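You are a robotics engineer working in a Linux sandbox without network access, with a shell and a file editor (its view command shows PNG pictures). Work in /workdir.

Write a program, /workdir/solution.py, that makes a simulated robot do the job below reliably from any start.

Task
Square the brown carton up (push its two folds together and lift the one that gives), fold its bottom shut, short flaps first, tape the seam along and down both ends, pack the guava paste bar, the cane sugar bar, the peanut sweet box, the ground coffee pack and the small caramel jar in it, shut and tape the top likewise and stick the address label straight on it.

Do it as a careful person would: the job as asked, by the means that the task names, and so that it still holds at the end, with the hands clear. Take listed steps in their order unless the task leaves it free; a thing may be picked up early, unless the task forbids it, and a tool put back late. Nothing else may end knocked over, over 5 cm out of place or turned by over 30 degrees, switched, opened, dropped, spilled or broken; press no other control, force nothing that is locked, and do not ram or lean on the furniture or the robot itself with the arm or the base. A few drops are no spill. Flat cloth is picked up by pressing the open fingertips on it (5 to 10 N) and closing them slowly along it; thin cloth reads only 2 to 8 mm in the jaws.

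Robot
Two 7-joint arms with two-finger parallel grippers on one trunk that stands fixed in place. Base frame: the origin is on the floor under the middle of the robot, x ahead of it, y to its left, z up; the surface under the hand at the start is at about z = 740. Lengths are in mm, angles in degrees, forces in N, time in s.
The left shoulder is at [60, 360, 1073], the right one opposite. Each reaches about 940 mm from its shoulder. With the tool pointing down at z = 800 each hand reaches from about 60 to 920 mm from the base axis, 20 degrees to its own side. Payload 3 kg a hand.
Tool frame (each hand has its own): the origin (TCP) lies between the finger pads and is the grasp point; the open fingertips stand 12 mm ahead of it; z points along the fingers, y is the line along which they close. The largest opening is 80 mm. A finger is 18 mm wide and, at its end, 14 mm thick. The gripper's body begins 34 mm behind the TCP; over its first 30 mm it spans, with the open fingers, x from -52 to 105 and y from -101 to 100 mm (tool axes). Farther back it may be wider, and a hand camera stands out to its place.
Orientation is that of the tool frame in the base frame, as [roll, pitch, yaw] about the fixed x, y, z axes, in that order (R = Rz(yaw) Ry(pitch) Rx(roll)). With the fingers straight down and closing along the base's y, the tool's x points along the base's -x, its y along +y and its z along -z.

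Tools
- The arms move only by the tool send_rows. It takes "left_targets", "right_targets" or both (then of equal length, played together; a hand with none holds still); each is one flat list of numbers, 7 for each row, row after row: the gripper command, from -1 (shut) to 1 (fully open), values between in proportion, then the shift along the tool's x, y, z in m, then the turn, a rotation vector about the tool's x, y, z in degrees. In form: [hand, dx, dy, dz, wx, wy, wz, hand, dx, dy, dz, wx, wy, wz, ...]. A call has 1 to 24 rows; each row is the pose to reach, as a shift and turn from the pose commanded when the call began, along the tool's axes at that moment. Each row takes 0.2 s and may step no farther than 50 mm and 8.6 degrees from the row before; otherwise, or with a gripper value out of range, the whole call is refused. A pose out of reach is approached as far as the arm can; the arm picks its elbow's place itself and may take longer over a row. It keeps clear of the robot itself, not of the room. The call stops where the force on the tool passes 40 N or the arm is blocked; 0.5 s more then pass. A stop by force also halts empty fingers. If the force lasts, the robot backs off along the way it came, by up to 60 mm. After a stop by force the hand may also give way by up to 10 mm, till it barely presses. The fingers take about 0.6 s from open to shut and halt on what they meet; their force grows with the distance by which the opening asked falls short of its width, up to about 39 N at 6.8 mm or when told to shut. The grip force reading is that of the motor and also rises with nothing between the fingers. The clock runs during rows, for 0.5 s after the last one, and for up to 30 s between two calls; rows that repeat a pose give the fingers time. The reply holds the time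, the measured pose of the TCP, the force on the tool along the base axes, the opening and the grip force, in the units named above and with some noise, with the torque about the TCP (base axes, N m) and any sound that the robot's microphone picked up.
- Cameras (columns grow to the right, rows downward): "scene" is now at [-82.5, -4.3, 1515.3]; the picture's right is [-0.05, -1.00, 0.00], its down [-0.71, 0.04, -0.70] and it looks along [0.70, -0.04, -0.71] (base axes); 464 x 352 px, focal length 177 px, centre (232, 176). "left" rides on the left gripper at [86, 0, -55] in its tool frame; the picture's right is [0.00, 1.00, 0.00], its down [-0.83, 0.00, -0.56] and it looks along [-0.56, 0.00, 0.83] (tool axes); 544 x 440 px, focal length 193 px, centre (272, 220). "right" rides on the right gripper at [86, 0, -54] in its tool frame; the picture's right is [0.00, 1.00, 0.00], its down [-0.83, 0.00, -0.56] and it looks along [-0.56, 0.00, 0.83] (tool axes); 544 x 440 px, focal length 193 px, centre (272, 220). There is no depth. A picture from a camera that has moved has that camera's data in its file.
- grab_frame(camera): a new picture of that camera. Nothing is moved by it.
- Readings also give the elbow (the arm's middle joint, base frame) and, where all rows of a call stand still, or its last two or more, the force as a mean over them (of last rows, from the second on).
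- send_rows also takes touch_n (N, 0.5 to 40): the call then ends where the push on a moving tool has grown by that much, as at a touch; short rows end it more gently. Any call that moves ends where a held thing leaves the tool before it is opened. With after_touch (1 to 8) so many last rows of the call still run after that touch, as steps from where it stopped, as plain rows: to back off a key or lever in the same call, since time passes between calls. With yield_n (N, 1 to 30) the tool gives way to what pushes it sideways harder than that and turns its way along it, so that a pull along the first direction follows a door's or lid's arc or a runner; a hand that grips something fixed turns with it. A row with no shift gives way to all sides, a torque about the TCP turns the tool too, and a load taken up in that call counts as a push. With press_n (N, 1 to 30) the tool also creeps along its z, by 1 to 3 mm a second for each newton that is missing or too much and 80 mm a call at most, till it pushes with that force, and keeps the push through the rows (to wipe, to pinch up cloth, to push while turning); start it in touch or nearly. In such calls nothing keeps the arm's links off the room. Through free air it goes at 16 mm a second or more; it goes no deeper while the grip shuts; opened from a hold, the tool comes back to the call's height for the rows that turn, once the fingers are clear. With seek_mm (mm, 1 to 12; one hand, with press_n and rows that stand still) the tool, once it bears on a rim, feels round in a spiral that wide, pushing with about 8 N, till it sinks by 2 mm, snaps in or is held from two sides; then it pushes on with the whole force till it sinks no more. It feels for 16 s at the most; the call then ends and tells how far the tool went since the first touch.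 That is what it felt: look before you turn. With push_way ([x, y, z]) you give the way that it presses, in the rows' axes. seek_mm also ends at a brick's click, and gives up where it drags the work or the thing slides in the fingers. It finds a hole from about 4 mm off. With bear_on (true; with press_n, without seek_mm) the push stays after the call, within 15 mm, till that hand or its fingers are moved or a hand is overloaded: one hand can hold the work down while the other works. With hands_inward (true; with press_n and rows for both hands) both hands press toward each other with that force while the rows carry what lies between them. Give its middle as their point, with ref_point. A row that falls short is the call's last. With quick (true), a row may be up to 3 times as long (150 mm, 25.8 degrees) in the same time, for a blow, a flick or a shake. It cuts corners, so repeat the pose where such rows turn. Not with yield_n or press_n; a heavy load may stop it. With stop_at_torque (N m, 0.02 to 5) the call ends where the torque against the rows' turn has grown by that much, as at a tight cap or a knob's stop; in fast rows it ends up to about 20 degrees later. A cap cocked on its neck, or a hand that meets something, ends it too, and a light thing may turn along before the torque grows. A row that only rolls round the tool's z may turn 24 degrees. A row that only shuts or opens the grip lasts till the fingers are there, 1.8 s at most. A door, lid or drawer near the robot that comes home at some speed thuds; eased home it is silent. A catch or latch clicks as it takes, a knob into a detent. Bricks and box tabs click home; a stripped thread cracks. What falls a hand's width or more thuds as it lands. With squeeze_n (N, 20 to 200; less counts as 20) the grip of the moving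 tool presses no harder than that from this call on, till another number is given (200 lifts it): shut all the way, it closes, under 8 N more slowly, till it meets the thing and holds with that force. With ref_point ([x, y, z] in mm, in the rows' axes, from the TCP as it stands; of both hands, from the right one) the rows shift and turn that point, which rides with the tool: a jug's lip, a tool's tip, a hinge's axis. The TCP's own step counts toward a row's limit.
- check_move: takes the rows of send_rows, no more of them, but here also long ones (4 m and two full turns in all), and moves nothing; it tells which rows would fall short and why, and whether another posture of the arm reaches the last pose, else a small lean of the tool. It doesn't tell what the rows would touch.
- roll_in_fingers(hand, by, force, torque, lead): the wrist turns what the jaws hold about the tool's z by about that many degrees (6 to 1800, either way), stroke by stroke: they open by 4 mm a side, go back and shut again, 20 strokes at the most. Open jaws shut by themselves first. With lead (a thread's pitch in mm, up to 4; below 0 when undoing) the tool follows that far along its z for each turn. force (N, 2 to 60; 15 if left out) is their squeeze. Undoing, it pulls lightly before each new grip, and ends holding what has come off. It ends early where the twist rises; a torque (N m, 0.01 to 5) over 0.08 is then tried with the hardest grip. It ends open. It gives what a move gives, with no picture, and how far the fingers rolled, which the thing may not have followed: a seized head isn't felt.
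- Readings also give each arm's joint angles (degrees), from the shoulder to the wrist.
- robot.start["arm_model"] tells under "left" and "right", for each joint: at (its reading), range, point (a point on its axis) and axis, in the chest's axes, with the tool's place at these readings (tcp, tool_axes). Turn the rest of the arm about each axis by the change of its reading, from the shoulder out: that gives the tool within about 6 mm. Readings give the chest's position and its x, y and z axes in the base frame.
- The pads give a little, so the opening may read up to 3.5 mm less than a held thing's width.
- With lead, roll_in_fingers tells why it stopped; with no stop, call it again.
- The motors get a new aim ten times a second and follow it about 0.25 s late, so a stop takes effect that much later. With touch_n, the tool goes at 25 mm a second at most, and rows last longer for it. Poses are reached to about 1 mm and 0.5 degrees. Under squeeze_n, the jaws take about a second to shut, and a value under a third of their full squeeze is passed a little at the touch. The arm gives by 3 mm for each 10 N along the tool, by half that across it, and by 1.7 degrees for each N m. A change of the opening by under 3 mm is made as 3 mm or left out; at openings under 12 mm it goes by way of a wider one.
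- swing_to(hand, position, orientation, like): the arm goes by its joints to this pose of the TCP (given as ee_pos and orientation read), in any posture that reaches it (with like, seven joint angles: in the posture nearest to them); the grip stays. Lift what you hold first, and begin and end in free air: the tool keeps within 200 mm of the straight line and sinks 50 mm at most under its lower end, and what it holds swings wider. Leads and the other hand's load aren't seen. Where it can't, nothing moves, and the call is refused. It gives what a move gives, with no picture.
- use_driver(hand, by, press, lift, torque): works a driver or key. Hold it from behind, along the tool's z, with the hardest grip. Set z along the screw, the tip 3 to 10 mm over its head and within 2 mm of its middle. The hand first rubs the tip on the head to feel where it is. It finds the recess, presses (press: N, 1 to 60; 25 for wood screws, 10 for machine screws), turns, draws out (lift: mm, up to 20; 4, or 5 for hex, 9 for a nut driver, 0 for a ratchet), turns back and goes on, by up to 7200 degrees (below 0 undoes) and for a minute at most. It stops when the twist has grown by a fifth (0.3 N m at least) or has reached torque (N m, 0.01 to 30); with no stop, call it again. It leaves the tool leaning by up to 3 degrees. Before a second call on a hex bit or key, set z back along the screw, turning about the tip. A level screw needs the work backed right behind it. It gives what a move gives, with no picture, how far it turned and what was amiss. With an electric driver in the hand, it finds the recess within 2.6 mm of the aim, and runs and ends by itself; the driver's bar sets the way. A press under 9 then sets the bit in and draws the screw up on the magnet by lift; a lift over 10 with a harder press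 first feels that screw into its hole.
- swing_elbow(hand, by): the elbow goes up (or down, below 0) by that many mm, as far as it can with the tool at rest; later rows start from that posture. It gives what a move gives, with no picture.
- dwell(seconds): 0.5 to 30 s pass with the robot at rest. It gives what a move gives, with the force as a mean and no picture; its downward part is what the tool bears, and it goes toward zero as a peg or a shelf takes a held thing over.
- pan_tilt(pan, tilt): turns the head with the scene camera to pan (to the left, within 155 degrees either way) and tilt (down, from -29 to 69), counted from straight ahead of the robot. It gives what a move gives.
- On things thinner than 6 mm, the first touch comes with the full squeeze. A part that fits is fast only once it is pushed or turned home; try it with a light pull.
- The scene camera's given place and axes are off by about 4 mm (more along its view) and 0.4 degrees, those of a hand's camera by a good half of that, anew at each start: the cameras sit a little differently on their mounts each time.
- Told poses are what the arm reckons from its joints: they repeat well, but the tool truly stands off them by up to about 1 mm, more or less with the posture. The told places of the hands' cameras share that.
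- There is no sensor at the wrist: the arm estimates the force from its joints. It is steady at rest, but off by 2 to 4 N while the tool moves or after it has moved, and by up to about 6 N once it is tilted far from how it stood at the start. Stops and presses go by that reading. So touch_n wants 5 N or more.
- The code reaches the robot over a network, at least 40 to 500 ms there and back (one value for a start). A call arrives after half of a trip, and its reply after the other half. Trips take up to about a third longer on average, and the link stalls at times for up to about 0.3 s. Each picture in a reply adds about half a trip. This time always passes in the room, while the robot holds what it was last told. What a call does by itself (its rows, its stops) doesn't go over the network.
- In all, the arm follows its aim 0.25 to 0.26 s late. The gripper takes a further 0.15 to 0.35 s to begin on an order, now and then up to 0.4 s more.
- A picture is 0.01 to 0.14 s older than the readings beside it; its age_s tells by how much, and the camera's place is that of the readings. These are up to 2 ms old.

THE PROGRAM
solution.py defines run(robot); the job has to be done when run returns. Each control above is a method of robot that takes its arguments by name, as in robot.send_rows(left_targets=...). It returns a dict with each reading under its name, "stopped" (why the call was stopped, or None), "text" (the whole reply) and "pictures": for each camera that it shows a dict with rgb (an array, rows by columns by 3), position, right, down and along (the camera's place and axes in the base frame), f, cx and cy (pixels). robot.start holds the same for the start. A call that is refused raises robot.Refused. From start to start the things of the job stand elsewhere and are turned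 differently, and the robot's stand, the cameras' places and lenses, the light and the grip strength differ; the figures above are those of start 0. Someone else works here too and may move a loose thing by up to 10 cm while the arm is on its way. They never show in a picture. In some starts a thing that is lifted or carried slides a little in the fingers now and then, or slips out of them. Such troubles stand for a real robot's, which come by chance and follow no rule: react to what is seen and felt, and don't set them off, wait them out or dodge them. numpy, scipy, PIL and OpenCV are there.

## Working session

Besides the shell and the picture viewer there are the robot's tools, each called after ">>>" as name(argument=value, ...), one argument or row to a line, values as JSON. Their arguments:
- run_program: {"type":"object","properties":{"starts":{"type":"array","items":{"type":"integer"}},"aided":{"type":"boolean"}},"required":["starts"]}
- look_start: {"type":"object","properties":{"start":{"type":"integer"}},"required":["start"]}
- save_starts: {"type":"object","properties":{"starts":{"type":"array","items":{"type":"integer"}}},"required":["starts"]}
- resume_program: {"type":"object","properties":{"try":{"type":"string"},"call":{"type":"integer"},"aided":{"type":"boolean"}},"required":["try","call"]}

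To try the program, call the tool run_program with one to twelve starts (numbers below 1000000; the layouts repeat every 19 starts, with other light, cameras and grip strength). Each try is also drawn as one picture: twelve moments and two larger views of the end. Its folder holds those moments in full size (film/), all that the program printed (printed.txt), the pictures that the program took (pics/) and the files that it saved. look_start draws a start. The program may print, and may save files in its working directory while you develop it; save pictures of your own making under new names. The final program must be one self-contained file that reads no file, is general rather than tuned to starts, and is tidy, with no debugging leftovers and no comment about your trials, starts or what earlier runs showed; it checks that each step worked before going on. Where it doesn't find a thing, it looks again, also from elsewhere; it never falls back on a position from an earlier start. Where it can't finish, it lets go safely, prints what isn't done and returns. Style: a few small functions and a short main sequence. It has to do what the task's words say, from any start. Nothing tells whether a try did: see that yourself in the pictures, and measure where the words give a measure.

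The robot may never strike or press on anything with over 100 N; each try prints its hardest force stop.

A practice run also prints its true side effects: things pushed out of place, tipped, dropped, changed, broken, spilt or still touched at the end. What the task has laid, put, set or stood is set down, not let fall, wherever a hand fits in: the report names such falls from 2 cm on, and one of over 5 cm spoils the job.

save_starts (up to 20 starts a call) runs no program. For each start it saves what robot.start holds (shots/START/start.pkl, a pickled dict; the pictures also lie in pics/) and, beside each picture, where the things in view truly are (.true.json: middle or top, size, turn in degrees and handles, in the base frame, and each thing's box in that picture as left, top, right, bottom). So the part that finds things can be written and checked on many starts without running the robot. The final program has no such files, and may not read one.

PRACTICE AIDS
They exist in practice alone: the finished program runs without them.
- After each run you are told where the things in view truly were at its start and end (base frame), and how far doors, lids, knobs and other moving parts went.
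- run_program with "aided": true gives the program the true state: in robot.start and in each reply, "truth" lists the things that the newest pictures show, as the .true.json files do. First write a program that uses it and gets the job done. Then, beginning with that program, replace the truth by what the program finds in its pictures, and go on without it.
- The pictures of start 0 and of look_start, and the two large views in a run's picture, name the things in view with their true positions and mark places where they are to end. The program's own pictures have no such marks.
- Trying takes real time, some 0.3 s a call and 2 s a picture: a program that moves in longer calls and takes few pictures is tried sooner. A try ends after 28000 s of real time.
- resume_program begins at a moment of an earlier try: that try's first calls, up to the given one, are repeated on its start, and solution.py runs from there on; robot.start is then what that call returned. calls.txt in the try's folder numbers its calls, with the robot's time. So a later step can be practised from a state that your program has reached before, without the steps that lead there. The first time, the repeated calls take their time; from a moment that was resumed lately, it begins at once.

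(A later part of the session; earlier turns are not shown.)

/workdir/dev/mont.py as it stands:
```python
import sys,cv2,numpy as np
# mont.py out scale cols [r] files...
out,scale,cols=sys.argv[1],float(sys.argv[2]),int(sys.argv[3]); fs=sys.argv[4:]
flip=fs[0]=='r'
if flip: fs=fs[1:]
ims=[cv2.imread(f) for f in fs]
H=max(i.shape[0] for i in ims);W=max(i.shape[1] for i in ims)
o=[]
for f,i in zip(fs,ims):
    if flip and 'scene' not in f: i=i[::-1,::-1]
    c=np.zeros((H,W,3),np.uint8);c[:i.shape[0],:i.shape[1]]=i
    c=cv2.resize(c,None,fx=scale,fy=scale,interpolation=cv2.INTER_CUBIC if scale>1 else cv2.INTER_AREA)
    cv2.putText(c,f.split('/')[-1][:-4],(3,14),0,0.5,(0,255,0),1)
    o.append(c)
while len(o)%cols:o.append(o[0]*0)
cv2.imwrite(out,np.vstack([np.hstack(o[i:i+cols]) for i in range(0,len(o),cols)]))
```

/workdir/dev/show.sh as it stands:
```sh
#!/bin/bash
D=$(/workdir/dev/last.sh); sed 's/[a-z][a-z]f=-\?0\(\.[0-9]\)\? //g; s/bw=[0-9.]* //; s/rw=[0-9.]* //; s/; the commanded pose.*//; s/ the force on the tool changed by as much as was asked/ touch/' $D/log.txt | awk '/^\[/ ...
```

View /tmp/m.png

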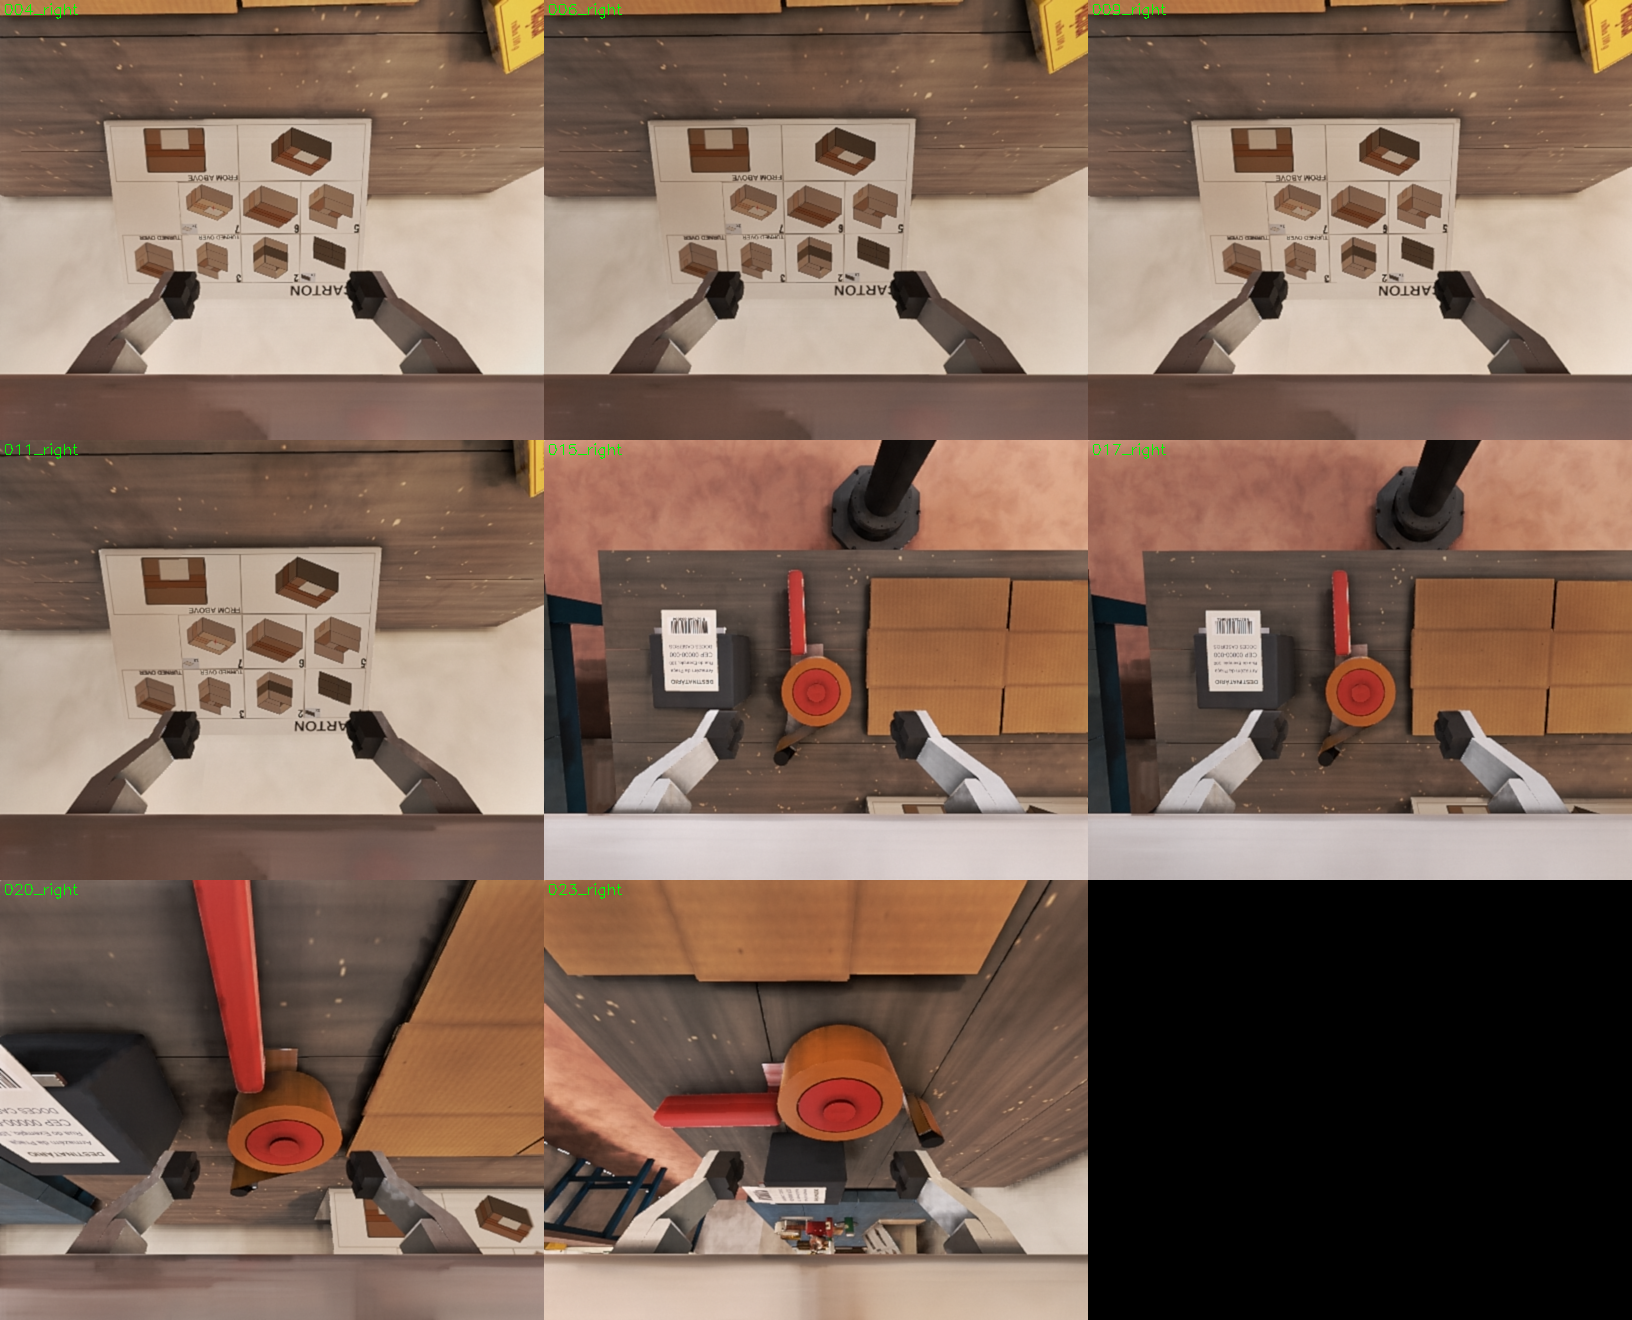

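View /tmp/m2.png

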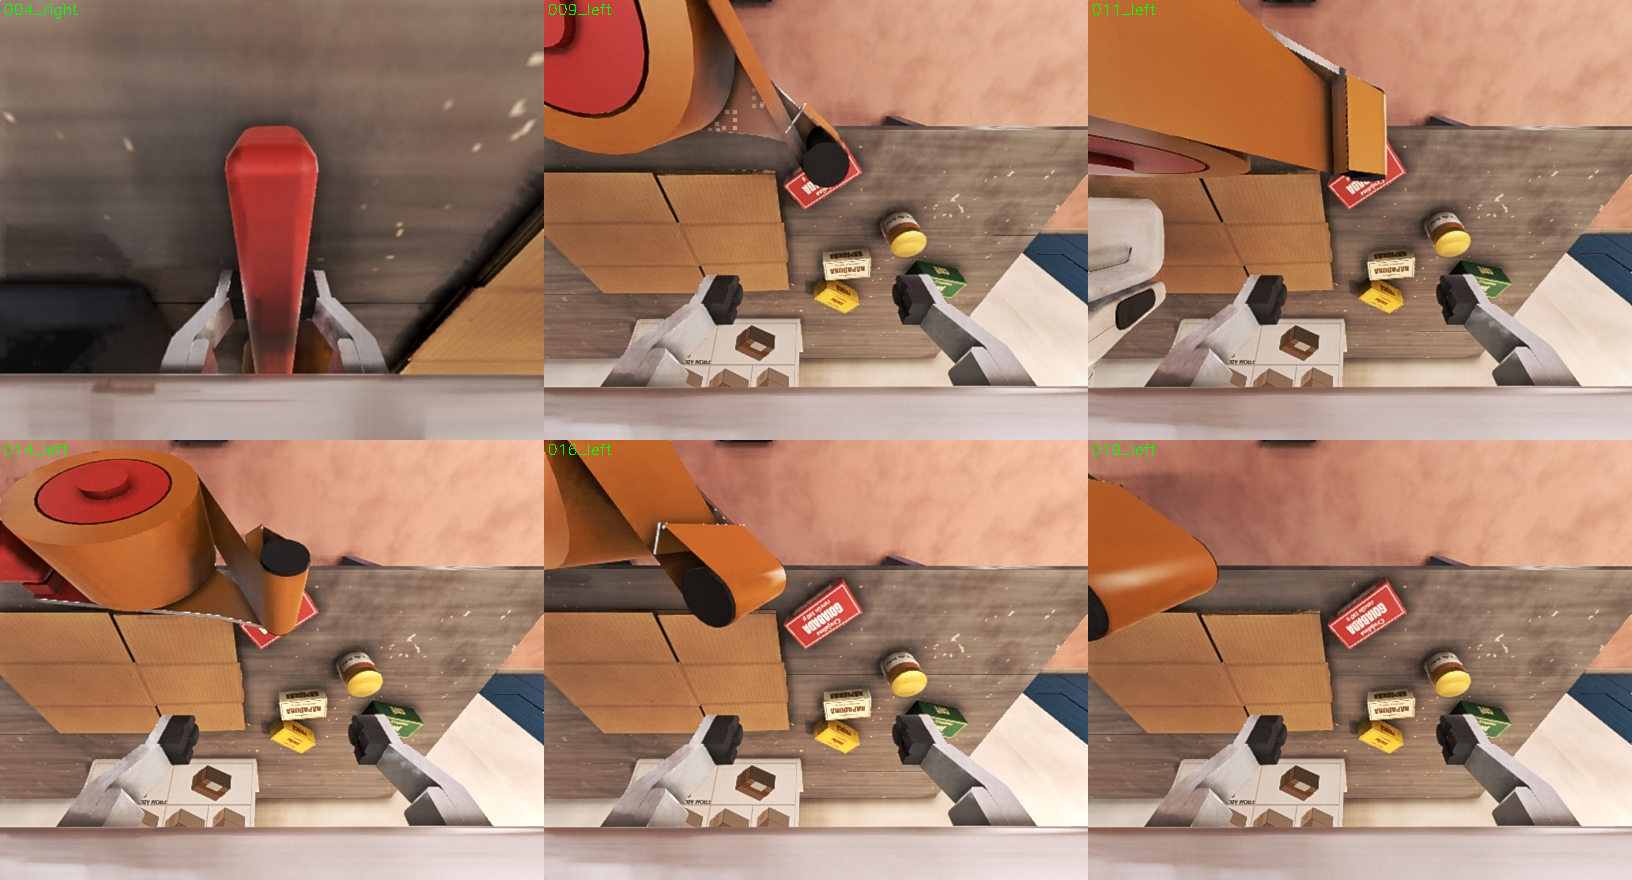

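```bash
cd /workdir; sed -n '/^def main/,$p' runs/012_start17/solution.py | head -60; sed -n '/^def main/,$p' runs/013_start17/solution.py | head -60; grep -v '^    ' runs/013_start17/log.txt | cut -c1-200 | head -40; python3 dev/mont.py /tmp/m.png 0.8 4 runs/012_start17/pics/0{10,14,17,20,22,24,27,29,31,34,36}_left.png
```

```text
[v0] t=18.5 l:[620.6  21.8 980.5] F[ 0.4  1.9 -2.6] w79.9 r:[ 649.7  -20.5 1206.3] F[-0.9 -1.  -4.3] w21.9 stops so far: 1, the hardest at 40 N
[v0] t=20.4 l:[621.1   5.4 976.9] F[-0.5  0.1 -1.6] w79.9 r:[ 649.8  -21.  1206.2] F[-1.7 -0.6 -2.3] w21.9 the left wrist leant on something, up to 29 N stops so far: 2, the hardest at 40 N stopped in
[v0] t=22.8 l:[610.4   2.6 980.8] F[-0.1  0.7 -2.6] w79.9 r:[ 649.5  -20.8 1206.3] F[-0.2 -0.2 -3.8] w21.9 the left wrist leant on something, up to 46 N hardest press of base, trunk or arm so far: 46 
[v0] t=25.7 l:[630.9  -1.2 983.4] F[-0.1 -1.9 -1.1] w79.9 r:[ 649.9  -21.  1206.3] F[ 0.4 -0.8 -4.1] w21.9 the left wrist leant on something, up to 47 N hardest press of base, trunk or arm so far: 46 
[v-60] t=31.3 l:[619.   22.1 978.1] F[ 1.   0.8 -2.1] w79.9 r:[ 473.8  -21.  1138.3] F[-1.6 -1.7 -3.8] w21.9 hardest press of base, trunk or arm so far: 46 N stops so far: 4, the hardest at 40 N
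[v-60] t=33.3 l:[620.5   4.6 974.4] F[ 0.2 -0.4 -2.2] w79.9 r:[ 473.7  -20.8 1138.2] F[-2.6 -2.6 -4.5] w21.9 the left wrist leant on something, up to 25 N hardest press of base, trunk or arm so far: 4
[v-60] t=34.7 l:[620.7   4.6 973.7] F[ 0.  -0.2 -1.7] w79.9 r:[ 473.9  -20.7 1138.1] F[-2.9 -2.7 -4.1] w21.9 the left wrist leant on something, up to 13 N hardest press of base, trunk or arm so far: 4
[v-60] t=36.3 l:[623.8   3.9 974.1] F[-0.6 -0.1 -2.2] w79.9 r:[ 474.   -20.8 1138.1] F[-1.6 -1.7 -4.3] w21.9 the left wrist leant on something, up to 58 N hardest press of base, trunk or arm so far: 4
[v60] t=43.6 l:[620.6  21.3 980.1] F[-0.8  0.1 -2.6] w79.9 r:[ 789.   -19.  1088.1] F[-2.6  1.1 -2.5] w21.9 hardest press of base, trunk or arm so far: 46 N stops so far: 7, the hardest at 40 N
[v60] t=45.6 l:[625.2   4.5 985.6] F[-3.8 -1.1 -6.3] w79.7 r:[ 790.   -20.6 1093.5] F[ 0.  -0.3  0. ] w21.9 the left wrist leant on something, up to 103 N hardest press of base, trunk or arm so far: 7
[v60] t=47.1 l:[624.5   4.4 984.5] F[-0.6 -0.4 -2.8] w79.9 r:[ 790.6  -20.4 1091.1] F[-0.8  0.2 -1.7] w21.9 the left wrist leant on something, up to 41 N hardest press of base, trunk or arm so far: 73
[v60] t=48.5 l:[624.4   4.3 984.4] F[-0.2 -0.5 -2. ] w79.9 r:[ 790.6  -20.5 1091.5] F[-1.2  0.3 -2.6] w21.9 the left wrist leant on something, up to 16 N hardest press of base, trunk or arm so far: 73
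```

View /tmp/m.png

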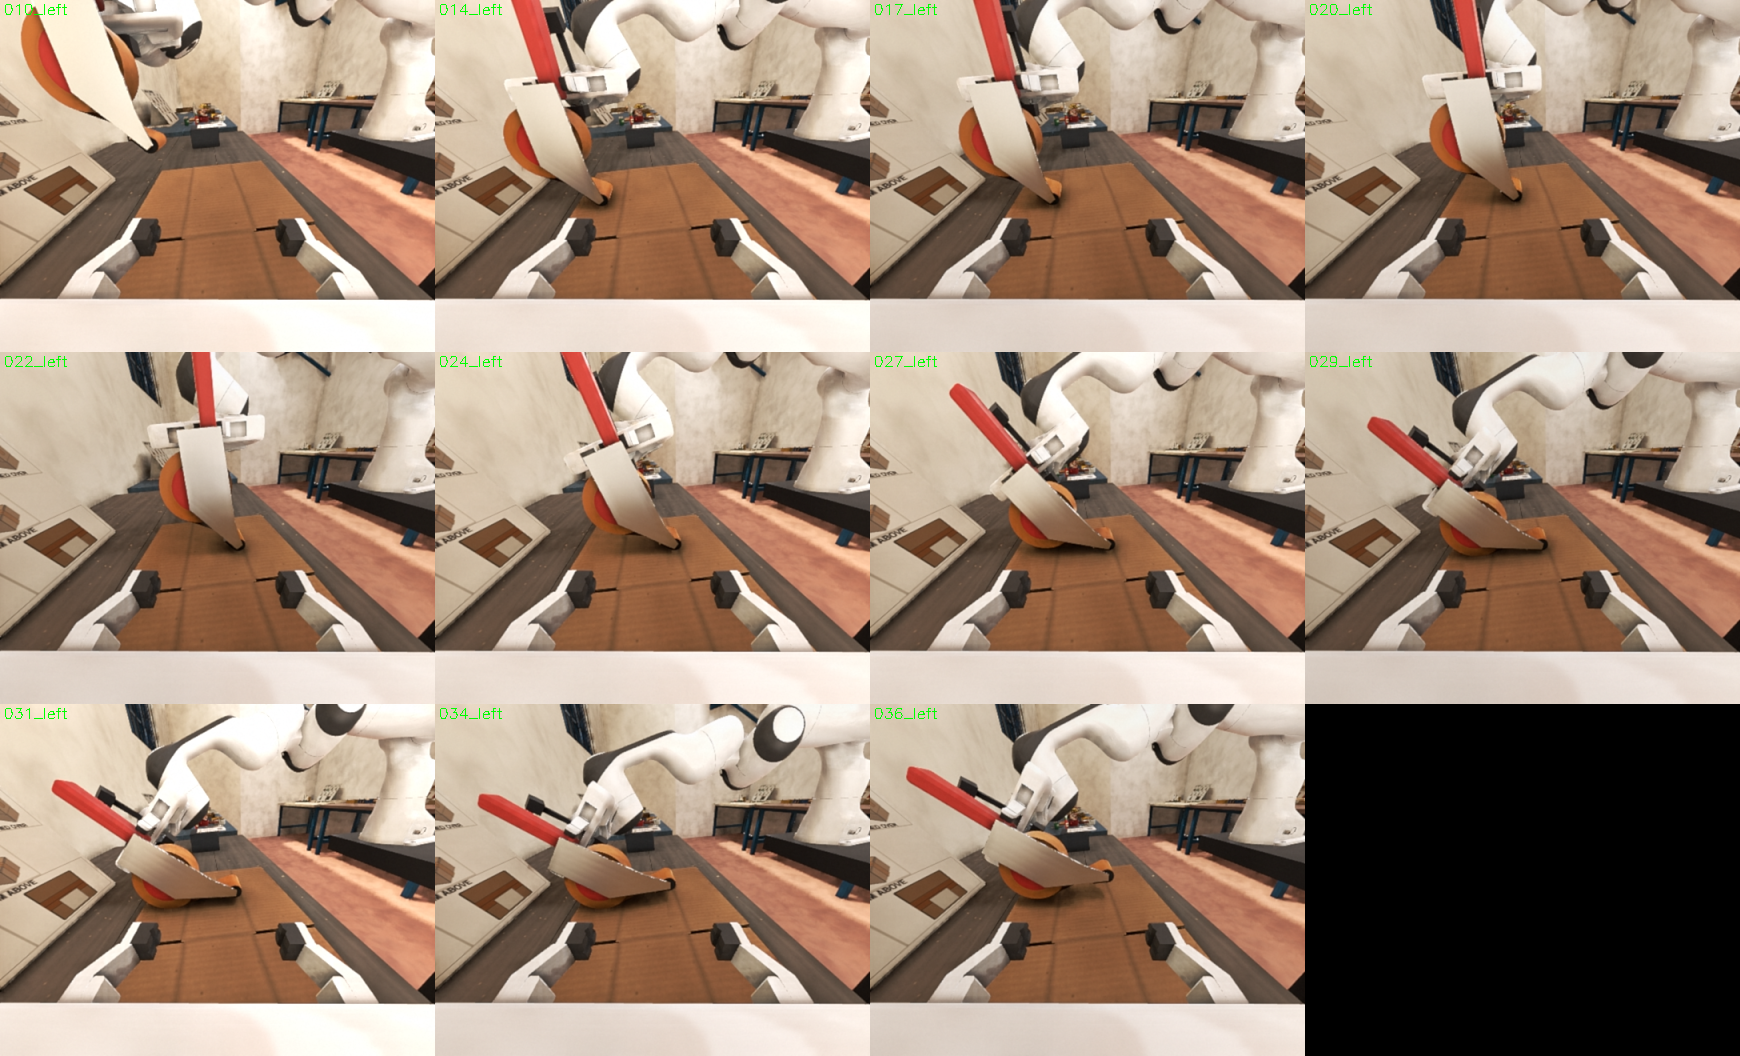

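```bash
cd /workdir; for r in 033 034 035 036 038; do echo == $r; grep -E 'gun|!!' runs/${r}_start17/log.txt | cut -c1-220 | head -8; ls runs/${r}_start17/pics | grep png | tr '\n' ' '; done; grep -n -i 'tape' runs/0*/printed.txt | head; cat runs/004_start0/solution.py | tail -32
```

```text
== 033
090_scene.png 093_scene.png == 034
091_scene.png == 035
[gun20] t=165.8 r:[ 675.8 -337.4  789. ] F[-0.8  1.  -0.6] w50.2
[gun10] t=166.9 r:[ 675.7 -337.5  780.4] F[-1.3  0.6  5.1] w50.2
[gun5] t=167.9 r:[ 676.3 -337.9  779.1] F[-3.9  2.2 11.4] w50.2
[gun1] t=168.8 r:[ 676.9 -338.3  777.7] F[-5.1  0.4 16. ] w50.2
[gun] t=174.5 r:[ 675.6 -336.5 1068.3] F[ 1.2  0.5 -4.1] w21.9
!! ['right hand out of reach, approached as far as the arm can: row 4 (row 4: joint 2, 7 at its end (1 is at the shoulder); short by 3.0 mm and 3.0 degrees)'] {'right': array([ 943.8, -230.3, 1094.8])}
091_scene.png 094_scene.png 107_scene.png 108_left.png 109_right.png == 036
!! ['right hand out of reach, approached as far as the arm can: row 5 (row 5: the arm is stretched; short by 17.0 mm and 0.0 degrees)'] {'left': array([ 527.4,    5.7, 1060.1]), 'right': array([ 796.3, -104.5, 1062.8])}
000_left.png 000_right.png 000_scene.png 027_scene.png 035_scene.png 039_scene.png 041_scene.png 044_scene.png 048_scene.png 056_scene.png 060_scene.png 061_left.png 062_right.png == 038
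[gun] t=168.3 r:[ 676.3 -338.1  779.2] F[-0.9  1.2  7.4] w50.2
[gun] t=174.0 r:[ 675.7 -337.6 1067.8] F[ 0.9  1.8 -5.3] w21.9
!! ["stopped in row 8 (right hand): the force on the tool changed by as much as was asked; the commanded pose now lies on the row's line, as far along as the tool got"] {'right': array([ 853.9,  -92.1, 1031.8])}
088_scene.png 095_right.png 107_scene.png 109_right.png runs/003_start0/printed.txt:2:[{'name': 'guava paste bar', 'centre': [575.0, 258.0, 756.0], 'size': [95.0, 48.0, 32.0], 'yaw': -54.0, 'tilt': 0, 'foot_top_z': [740.0, 772.0]}, {'name': 'brown carton inside', 'top': [665.0, 75.0, 828.0], 'size': [228.0, 158.0], 'yaw': -90.0}, {'name': 'cane sugar bar', 'centre': [755.0, 309.0, 754.0], 'size': [85.0, 50.0, 28.0], 'yaw': -83.0, 'tilt': 0, 'foot_top_z': [740.0, 768.0]}, {'name': 'peanut sweet box', 'centre': [847.0, 295.0, 757.0], 'size': [90.0, 45.0, 34.0], 'yaw': 52.0, 'tilt': 0, 'foot_top_z': [740.0, 774.0]}, {'name': 'ground coffee pack', 'centre': [794.0, 488.0, 759.0], 'size': [95.0, 52.0, 38.0], 'yaw': 75.0, 'tilt': 0, 'foot_top_z': [740.0, 778.0]}, {'name': 'small caramel jar', 'centre': [665.0, 386.0, 770.0], 'size': [52.0, 52.0, 60.0], 'yaw': -84.0, 'tilt': 0, 'foot_top_z': [740.0, 800.0]}, {'name': 'address label', 'centre': [695.0, -485.0, 815.0], 'size': [76.0, 114.0, 0.0], 'yaw': -90.0, 'tilt': 0, 'foot_top_z': [814.0, 816.0]}, {'name': 'brown carton back bottom flap', 'centre': [616.0, -95.0, 752.0], 'handles': [[581.0, -134.0, 752.0]], 'moves': 'turns', 'axis': [0.0, -1.0, 0.0], 'pivot': [659.0, -95.0, 752.0], 'now': 0.0, 'shut_open': [90.0, 0.0]}, {'name': 'brown carton right bottom flap', 'centre': [620.0, -130.0, 745.0], 'handles': [[585.0, -103.0, 744.0]], 'moves': 'turns', 'axis': [0.0, 1.0, -0.03], 'pivot': [663.0, -130.0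, 745.0], 'now': -0.0, 'shut_open': [90.0, 0.0]}, {'name': 'brown carton back wall', 'centre': [710.0, -95.0, 752.0], 'moves': 'turns', 'axis': [-1.0, 0.0, 0.0], 'pivot': [710.0, -215.0, 750.0], 'now': 178.0, 'shut_open': [90.0, 0.0]}, {'name': 'brown carton front bottom flap', 'centre': [616.0, 75.0, 742.0], 'handles': [[581.0, 114.0, 742.0]], 'moves': 'turns', 'axis': [0.0, 1.0, 0.0], 'pivot': [659.0, 75.0, 742.0], 'now': 0.0, 'shut_open': [90.0, 0.0]}, {'name': 'brown carton left bottom flap', 'centre': [620.0, 110.0, 749.0], 'handles': [[585.0, 83.0, 750.0]], 'moves': 'turns', 'axis': [0.0, -1.0, 0.03], 'pivot': [663.0, 110.0, 749.0], 'now': 0.0, 'shut_open': [90.0, 0.0]}, {'name': 'brown carton left wall', 'centre': [710.0, 110.0, 749.0], 'moves': 'turns', 'axis': [-1.0, 0.0, 0.0], 'pivot': [710.0, 25.0, 750.0], 'now': 2.0, 'shut_open': [90.0, 0.0]}, {'name': 'brown carton back top flap', 'centre': [804.0, -95.0, 752.0], 'handles': [[839.0, -95.0, 752.0]], 'moves': 'turns', 'axis': [0.0, 1.0, 0.0], 'pivot': [761.0, -95.0, 752.0], 'now': 0.0, 'shut_open': [90.0, 0.0]}, {'name': 'red tape gun', 'centre': [724.0, -316.0, 769.0], 'size': [307.0, 125.0, 58.0], 'yaw': 2.0, 'tilt': 0, 'foot_top_z': [740.0, 798.0], 'handles': [[631.0, -337.0, 769.0]]}, {'name': 'brown carton front top flap', 'centre': [804.0, 75.0, 742.0], 'handles': [[839.0, 75.0, 742.0]], 'moves': 'turns', 'axis': [0.0, -1.0, 0.0], 'pivot': [761.0, 75.0, 742.0], 'now': 0.0, 'shut_open': [90.0, 0.0]}]
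runs/033_start17/printed.txt:10:    t=T(b,'red tape gun'); log(t)
        return s.play(paths, **kw)
    def say(s, tag=''):
        l = s.last
        print(f"[{tag}] t={l['t']} stop={l['stopped']}")
        for h in ('left','right'):
            print('   ', h[0], l[h+'_ee_pos'], l[h+'_orientation'], 'F', l[h+'_force'], 'T', l[h+'_wrist_torque'], 'w', l[h+'_width'], l[h+'_finger_force'], 'q', [round(v) for v in l[h+'_joint angles']], 'err', np.round(s.pose(h)[0]-s.cmd[h][0],1))
        extra = [x for x in l['text'].split('\n') if not x.startswith(('t:','left_','right_','chest','head','left joints','right joints'))]
        if extra: print('    ', extra)
    def truth(s, full=False):
        for t in s.last.get('truth', []):
            if full: print('     ', {k:v for k,v in t.items() if k not in ('box','moves','shut_open')})
            elif 'carton' in t['name'] : print('     ', t['name'], t.get('centre',t.get('top')), t.get('now',''), t.get('yaw',''), t.get('tilt',''))
    def snap(s, cam):
        r = s.r.grab_frame(camera=cam)
        if 'truth' in r: s.last['truth'] = r['truth']
        return r['pictures'][cam]
    def cam_pose(s, eye, at, up=(0,0,1)):
        """tool pose so that hand camera is at eye looking at `at`; picture down ~ toward -up or so"""
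        al = unit(np.array(at,float)-eye); dn = np.array(up,float); dn = unit(dn-al*(dn@al)); rt = np.cross(dn, al)
        C = np.column_stack([rt, dn, al]); Ct = np.column_stack([[0,1,0],[-0.8272,0,-0.562],[-0.562,0,0.8272]])
        R = C@Ct.T
        return np.array(eye,float)-R@np.array([86,0,-55.]), R
def run(robot):
    b = Bot(robot)
    b.go(left=((560,250,960),DOWN,1), right=[((645,-337,900),DOWN,.5),((645,-337,769),)]); b.say('a')
    b.go(right=(None,None,-1)); b.say('grip'); b.snap('right')
    b.go(right=((645,-337,900),)); b.say('lift');
    tip=np.array([216,-23,0.])
    b.go(right=((500,-120,880),rot('z',90)@DOWN)); b.say('turn')
    for Q,at in [(rot('z',90),(500,250,890)),(rot('y',60)@rot('z',90),(500,250,890)),(rot('y',-60)@rot('z',90),(500,250,890)),(rot('x',20)@rot('z',90),(490,205,915)),(rot('z',90),(480,170,950))]:
        b.go(right=(np.array(at)-Q@tip,Q@DOWN)); b.say('look'); b.snap('left')
    b.snap('right')
```

```bash
cd /workdir; ls runs/004_start0/pics runs/012_start17/pics | grep right.png; python3 dev/mont.py /tmp/m.png 0.9 3 runs/004_start0/pics/004_right.png runs/004_start0/pics/020_right.png runs/012_start17/pics/008_right.png runs/038_start17/pics/095_right.png runs/038_start17/pics/109_right.png runs/041_start17/pics/129_right.png; cat runs/004_start0/printed.txt | cut -c1-250 | head -12
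```

```text
000_right.png
004_right.png
020_right.png
000_right.png
008_right.png
[a] t=3.3 stop=None
    l [559.5, 250.6, 960.0] [-180.0, 0.2, 180.0] F [0.7, 1.9, -0.1] T [-0.12, -0.07, -0.11] w 80.0 0.0 q [5, 3, 7, 133, 0, 44, 13] err [-0.5  0.6  0. ]
    r [645.3, -336.8, 769.3] [-179.9, 0.0, 180.0] F [-0.2, 0.0, -0.2] T [0.0, 0.15, 0.13] w 60.0 0.1 q [6, 36, -4, 118, 4, 27, -1] err [0.3 0.2 0.3]
[grip] t=5.0 stop=None
    l [559.7, 250.4, 959.9] [-180.0, 0.1, 180.0] F [0.4, 1.4, 0.1] T [-0.09, -0.09, -0.14] w 80.0 0.0 q [5, 3, 7, 133, 0, 44, 13] err [-0.3  0.4 -0.1]
    r [645.0, -336.7, 769.0] [180.0, 0.0, -179.8] F [-0.4, 0.5, 0.1] T [-0.08, 0.05, 0.29] w 21.8 38.7 q [6, 36, -3, 118, 4, 27, -1] err [0.  0.3 0. ]
[lift] t=7.1 stop=None
    l [559.7, 250.4, 959.9] [-180.0, 0.1, 180.0] F [1.3, 1.5, 0.2] T [0.0, 0.08, -0.07] w 80.0 0.1 q [5, 3, 7, 133, 0, 44, 13] err [-0.3  0.4 -0.1]
    r [643.9, -336.9, 900.0] [-179.8, -0.8, 180.0] F [0.9, -0.8, -4.4] T [-0.25, 0.49, 0.09] w 21.8 39.0 q [7, 20, -5, 119, 2, 42, 1] err [-1.1  0.1  0. ]
[turn] t=10.3 stop=None
    l [559.7, 250.4, 960.0] [-180.0, 0.1, 180.0] F [2.3, 1.7, 0.2] T [-0.11, 0.17, -0.1] w 80.0 0.1 q [5, 3, 7, 133, 0, 44, 13] err [-0.3  0.4  0. ]
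    r [499.5, -120.1, 879.9] [-179.6, -0.1, -90.4] F [-0.5, -1.4, -4.5] T [-0.42, -0.16, 0.07] w 21.8 38.9 q [13, 11, 15, 138, -6, 32, -57] err [-0.5 -0.1 -0.1]
```

View /tmp/m.png

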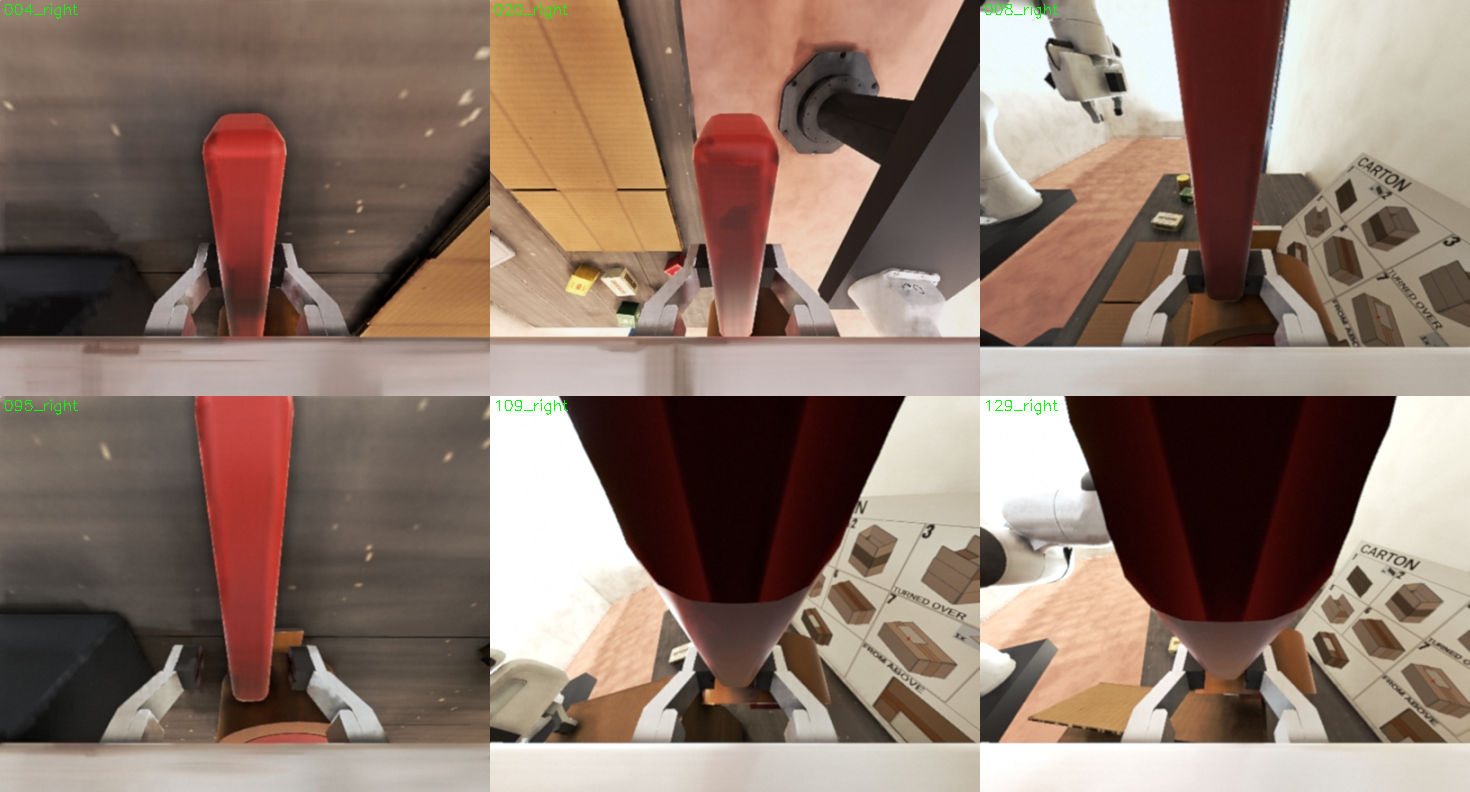

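```bash
cd /workdir; tail -32 runs/012_start17/solution.py; cut -c1-200 runs/012_start17/log.txt | head -30; cat runs/037_start17/calls.txt | sed -n 60,70p | cut -c1-150
```

```text
    extra = [x for x in l['text'].split('\n') if not x.startswith(('t:','left_','right_','chest','head','left joints','right joints'))]
    log(s,*extra)
def V(*a): return np.array(a,float)
def cs(d): return np.cos(np.radians(d)),np.sin(np.radians(d))
def T(b,name):
    return next(t for t in b.last['truth'] if t['name']==name)
ROLLER=V(-186,-31,0)
def gunpose(p,g):
    c,s=cs(g); R=frame((0,1,0),(s,0,c))
    return V(*p)-R@ROLLER,R
def pick_gun(b,h,yaw):
    R=rot('z',yaw)@DOWN; p=V(*h)-50*R[:,0]
    b.go(right=[(p+(0,0,120),R,.3),(p,)]); b.go(right=(p,R,-1)); b.play({'right':[(p,R,-1)]*4})
    b.go(right=(p+(0,0,250),)); brief(b,'gun','r')
def look(b,eye,at,up=(0,0,-1)):
    p,R=b.cam_pose(V(*eye),at,up); b.go(left=(p,R)); b.snap('left')
def run(robot):
    b=Bot(robot); g=T(b,'red tape gun'); log(g)
    pick_gun(b,g['handles'][0],g['yaw']-2)
    y=-95
    b.go(right=gunpose((800,y,860),0)); b.snap('right')
    look(b,(720,170,900),(720,y,790))
    b.go(right=gunpose((800,y,775),0)); brief(b,'above','r')
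    b.go(right=gunpose((800,y,750),0),touch_n=6,step=4); brief(b,'touch','r'); b.snap('left')
    z=(b.pose('right')[0]+b.pose('right')[1]@ROLLER)[2]; log(z)
    b.go(right=gunpose((800,y,z-4),0)); brief(b,'press','r')
    for x in (770,720,670):
        b.go(right=gunpose((x,y,z-4),0),step=10); brief(b,'roll','r'); log(b.last['right_wrist_torque']); b.snap('left')
    b.truth(True)
    for g in (15,30,40,45,50):
        b.go(right=gunpose((670,y,z-4),g),turn=4); brief(b,'tilt%d'%g,'r'); log(b.last['right_wrist_torque']); b.snap('left')
    b.go(right=gunpose((670,y,z+60),50),step=10); brief(b,'lift','r'); b.snap('left'); b.snap('scene'); b.truth(True)
{'name': 'red tape gun', 'centre': [724.0, -316.0, 769.0], 'size': [307.0, 125.0, 58.0], 'yaw': 2.0, 'tilt': 0, 'foot_top_z': [740.0, 798.0], 'handles': [[631.0, -337.0, 769.0]]}
[gun] t=9.0 r:[ 682.2 -336.9 1018.7] F[ 0.   1.  -4.4] w21.9 stops so far: 1, the hardest at 40 N
[above] t=19.6 r:[832.  -95.4 960.5] F[-0.1 -0.7 -4.4] w21.9 stops so far: 2, the hardest at 40 N
[touch] t=21.6 r:[831.2 -95.6 946.1] F[-0.5  0.  -1.8] w21.9 stops so far: 2, the hardest at 40 N stopped in row 6 (right hand): the force on the tool changed by as much as was asked; the commanded po
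760.3077705927606
[press] t=22.9 r:[831.9 -95.  946.1] F[-0.7 -1.2  3.5] w21.9 stops so far: 2, the hardest at 40 N
[roll] t=24.3 r:[802.1 -94.4 946.4] F[ 1.1 -0.5  7.2] w21.9 stops so far: 2, the hardest at 40 N
[-0.12, -0.11, 0.16]
[roll] t=26.4 r:[752.1 -94.7 946.5] F[ 1.5 -1.5  7.4] w21.9 stops so far: 2, the hardest at 40 N
[-0.32, 0.06, 0.34]
[roll] t=28.5 r:[702.6 -94.2 946.4] F[1.3 0.3 8.4] w21.9 stops so far: 2, the hardest at 40 N
[-0.27, 0.05, 0.09]
      {'name': 'guava paste bar', 'centre': [888.0, 256.0, 756.0], 'size': [95.0, 48.0, 32.0], 'yaw': 135.0, 'tilt': 0, 'foot_top_z': [740.0, 772.0]}
      {'name': 'brown carton inside', 'top': [665.0, 72.0, 833.0], 'size': [228.0, 158.0], 'yaw': -90.0}
      {'name': 'cane sugar bar', 'centre': [648.0, 271.0, 754.0], 'size': [85.0, 50.0, 28.0], 'yaw': -12.0, 'tilt': 0, 'foot_top_z': [740.0, 768.0]}
      {'name': 'peanut sweet box', 'centre': [821.0, 438.0, 757.0], 'size': [90.0, 45.0, 34.0], 'yaw': -116.0, 'tilt': 0, 'foot_top_z': [740.0, 774.0]}
      {'name': 'ground coffee pack', 'centre': [713.0, 411.0, 759.0], 'size': [95.0, 52.0, 38.0], 'yaw': -14.0, 'tilt': 0, 'foot_top_z': [740.0, 778.0]}
      {'name': 'small caramel jar', 'centre': [658.0, 490.0, 770.0], 'size': [52.0, 52.0, 60.0], 'yaw': -168.0, 'tilt': 0, 'foot_top_z': [740.0, 800.0]}
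      {'name': 'address label', 'centre': [695.0, -485.0, 815.0], 'size': [76.0, 114.0, 0.0], 'yaw': -90.0, 'tilt': 0, 'foot_top_z': [814.0, 816.0]}
      {'name': 'red tape gun', 'centre': [719.0, -82.0, 905.0], 'size': [307.0, 125.0, 58.0], 'yaw': 97.0, 'tilt': 93, 'foot_top_z': [750.0, 1061.0], 'handles': [[703.0, -87.0, 999.0]]}
      {'name': 'brown carton left wall', 'centre': [710.0, 110.0, 754.0], 'axis': [-1.0, 0.0, 0.0], 'pivot': [710.0, 25.0, 752.0], 'now': 2.0}
      {'name': 'brown carton left top flap', 'centre': [800.0, 110.0, 754.0], 'handles': [[835.0, 110.0, 754.0]], 'axis': [0.0, 1.0, 0.0], 'pivot': [757.0, 110.0, 754.0], 'now': 0.0}
      {'name': 'brown carton left bottom flap', 'centre': [620.0, 110.0, 754.0], 'handles': [[585.0, 82.0, 754.0]], 'axis': [0.0, -1.0, 0.0], 'pivot': [663.0, 110.0, 754.0], 'now': 0.0}
      {'name': 'brown carton front top flap', 'centre': [804.0, 75.0, 746.0], 'handles': [[839.0, 75.0, 746.0]], 'axis': [0.0, -1.0, -0.03], 'pivot': [761.0, 75.0, 746.0], 'now': 0.0}
      {'name': 'brown carton front bottom flap', 'centre': [616.0, 75.0, 746.0], 'handles': [[581.0, 114.0, 747.0]], 'axis': [0.0, 1.0, 0.03], 'pivot': [659.0, 75.0, 746.0], 'now': -0.0}
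      {'name': 'brown carton back wall', 'centre': [710.0, -95.0, 750.0], 'axis': [-1.0, 0.0, 0.0], 'pivot': [710.0, -215.0, 744.0], 'now': 178.0}
      {'name': 'brown carton back bottom flap', 'centre': [616.0, -95.0, 750.0], 'handles': [[581.0, -134.0, 748.0]], 'axis': [0.0, -1.0, -0.03], 'pivot': [659.0, -95.0, 750.0], 'now': 0.0}
      {'name': 'brown carton back top flap', 'centre': [804.0, -95.0, 750.0], 'handles': [[839.0, -95.0, 749.0]], 'axis': [0.0, 1.0, 0.03], 'pivot': [761.0, -95.0, 750.0], 'now': 0.3}
[tilt15] t=30.5 r:[748.2 -94.8 930. ] F[-1.6 -0.5  3.8] w21.9 stops so far: 2, the hardest at 40 N
[-0.34, 0.52, 0.24]
60 141.7 s send_rows
61 144.2 s send_rows
62 146.8 s send_rows
63 149.1 s send_rows
64 150.6 s send_rows
65 150.9 s grab_frame
```

```bash
cd /workdir; sed -n '/^def main/,$p' runs/038_start17/solution.py; cut -c1-230 runs/038_start17/log.txt | head -40; cat dev/mk.sh dev/sh.sh
```

```text
def main(b):
    B=Box((624.5,-26,927),-16)
    b.go(right=(B(0,-250,200),RR),left=(B(0,220,200),)); b.home('right'); b.home('left')
    pick_gun(b,(631,-337,769),0)
    b.swing('right',(760,-330,1120),gunpose(B,145,-55,25)[1],[-61,47,65,97,57,59,88]); qs(b)
    Rh=lean(-B.u,10)
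    b.go(left=[(B(-70,120,170),Rh,1),(B(-70,0,120),),(B(-70,0,75),)]); b.go(left=(B(-70,0,19),),step=8); rep(b,'h1')
    hold(b,'left',15,8,bear_on=True,push_way=list(Rh.T@-Z)); rep(b,'hold'); qs(b)
    p,R,_=gunpose(B,170,-55,25)
    b.go(right=[(p-150*B.w+40*Z,R),(p,R),gunpose(B,150,-55,25)]); rep(b,'near wall'); qs(b); b.snap('scene')
    b.go(right=gunpose(B,125,-55,25),touch_n=5,step=3); rep(b,'touch'); log(B.R.T@(b.pose('right')[0]+b.pose('right')[1]@ROLLER-B.c))
    b.snap('right')
def run(robot):
    b=Bot(robot)
    try: main(b)
    except Halt: b.say('HALT'); b.snap('scene'); ang(b); b.snap('left'); b.snap('right')
[gun] t=168.3 r:[ 676.3 -338.1  779.2] F[-0.9  1.2  7.4] w50.2
[gun] t=174.0 r:[ 675.7 -337.6 1067.8] F[ 0.9  1.8 -5.3] w21.9
[q] [  2 -23   2 138   0  65   3] [-60  47  63  96  58  62  87]
[h1] 183.8 l:F[ 1  0 12] [558  -7 951] r:F[-2  0 -5] [ 760 -330 1120]
       bbf=79.4 btf=0.7 bw=92.2 fbf=80 lbf=89.5 rbf=89.5 rtf=-0 rw=87.8 inside [627.0, -26.0, 921.0] yaw 164.0 tilt 
[hold] 186.2 l:F[ 1  0 13] [558  -7 947] r:F[-2  0 -5] [ 760 -330 1120]
       bbf=84.6 btf=0.7 bw=92.3 fbf=85.1 lbf=89.6 rbf=89.6 rtf=-0 rw=87.7 inside [627.0, -26.0, 921.0] yaw 164.0 tilt 
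[q] [ 21  18  17 118 -14  36  31] [-60  47  63  96  58  62  88]
[near wall] 189.2 l:F[-2  2 14] [559  -7 943] r:F[ 0  0 -5] [ 872  -97 1031]
       bbf=89.6 btf=0.6 bw=92.3 fbf=89.8 lbf=89.7 rbf=89.7 rtf=-0 rw=87.7 inside [627.0, -25.0, 921.0] yaw 164.0 tilt 
[q] [ 21  18  16 118 -15  36  32] [-20  69  55  63  54  47  90]
!! ["stopped in row 8 (right hand): the force on the tool changed by as much as was asked; the commanded pose now lies on the row's line, as far along as the tool got"] {'right': array([ 853.9,  -92.1, 1031.8])}
[touch] 192.1 l:F[-1  2 14] [558  -8 942] r:F[ 1 -1 -4] [ 854  -92 1032]
       bbf=90 btf=1 bw=92.3 fbf=90 lbf=89.7 rbf=89.7 rtf=-0 rw=87.7 inside [627.0, -26.0, 921.0] yaw 164.0 tilt 
[131.6   0.6 -56.3]
#!/bin/bash
cd /workdir/dev; cat "$@" > ../solution.py; python3 -m py_compile ../solution.py && echo built
#!/bin/bash
cd /workdir/dev; ./show.sh 900 | tail -n +${1:-1} | sed 's/body \[[^]]*\] yaw [^ ]* tilt [^ ]* //g; s/stops so far: [0-9]*, the hardest at [0-9]* N//; s/ tilt  */ /g; s/inside/in/g; s/(the readings are from after the stop)//; s/out of reach, approached as far as the arm can/OOR/;s/  */ /g' | cut -c1-${2:-260}
```

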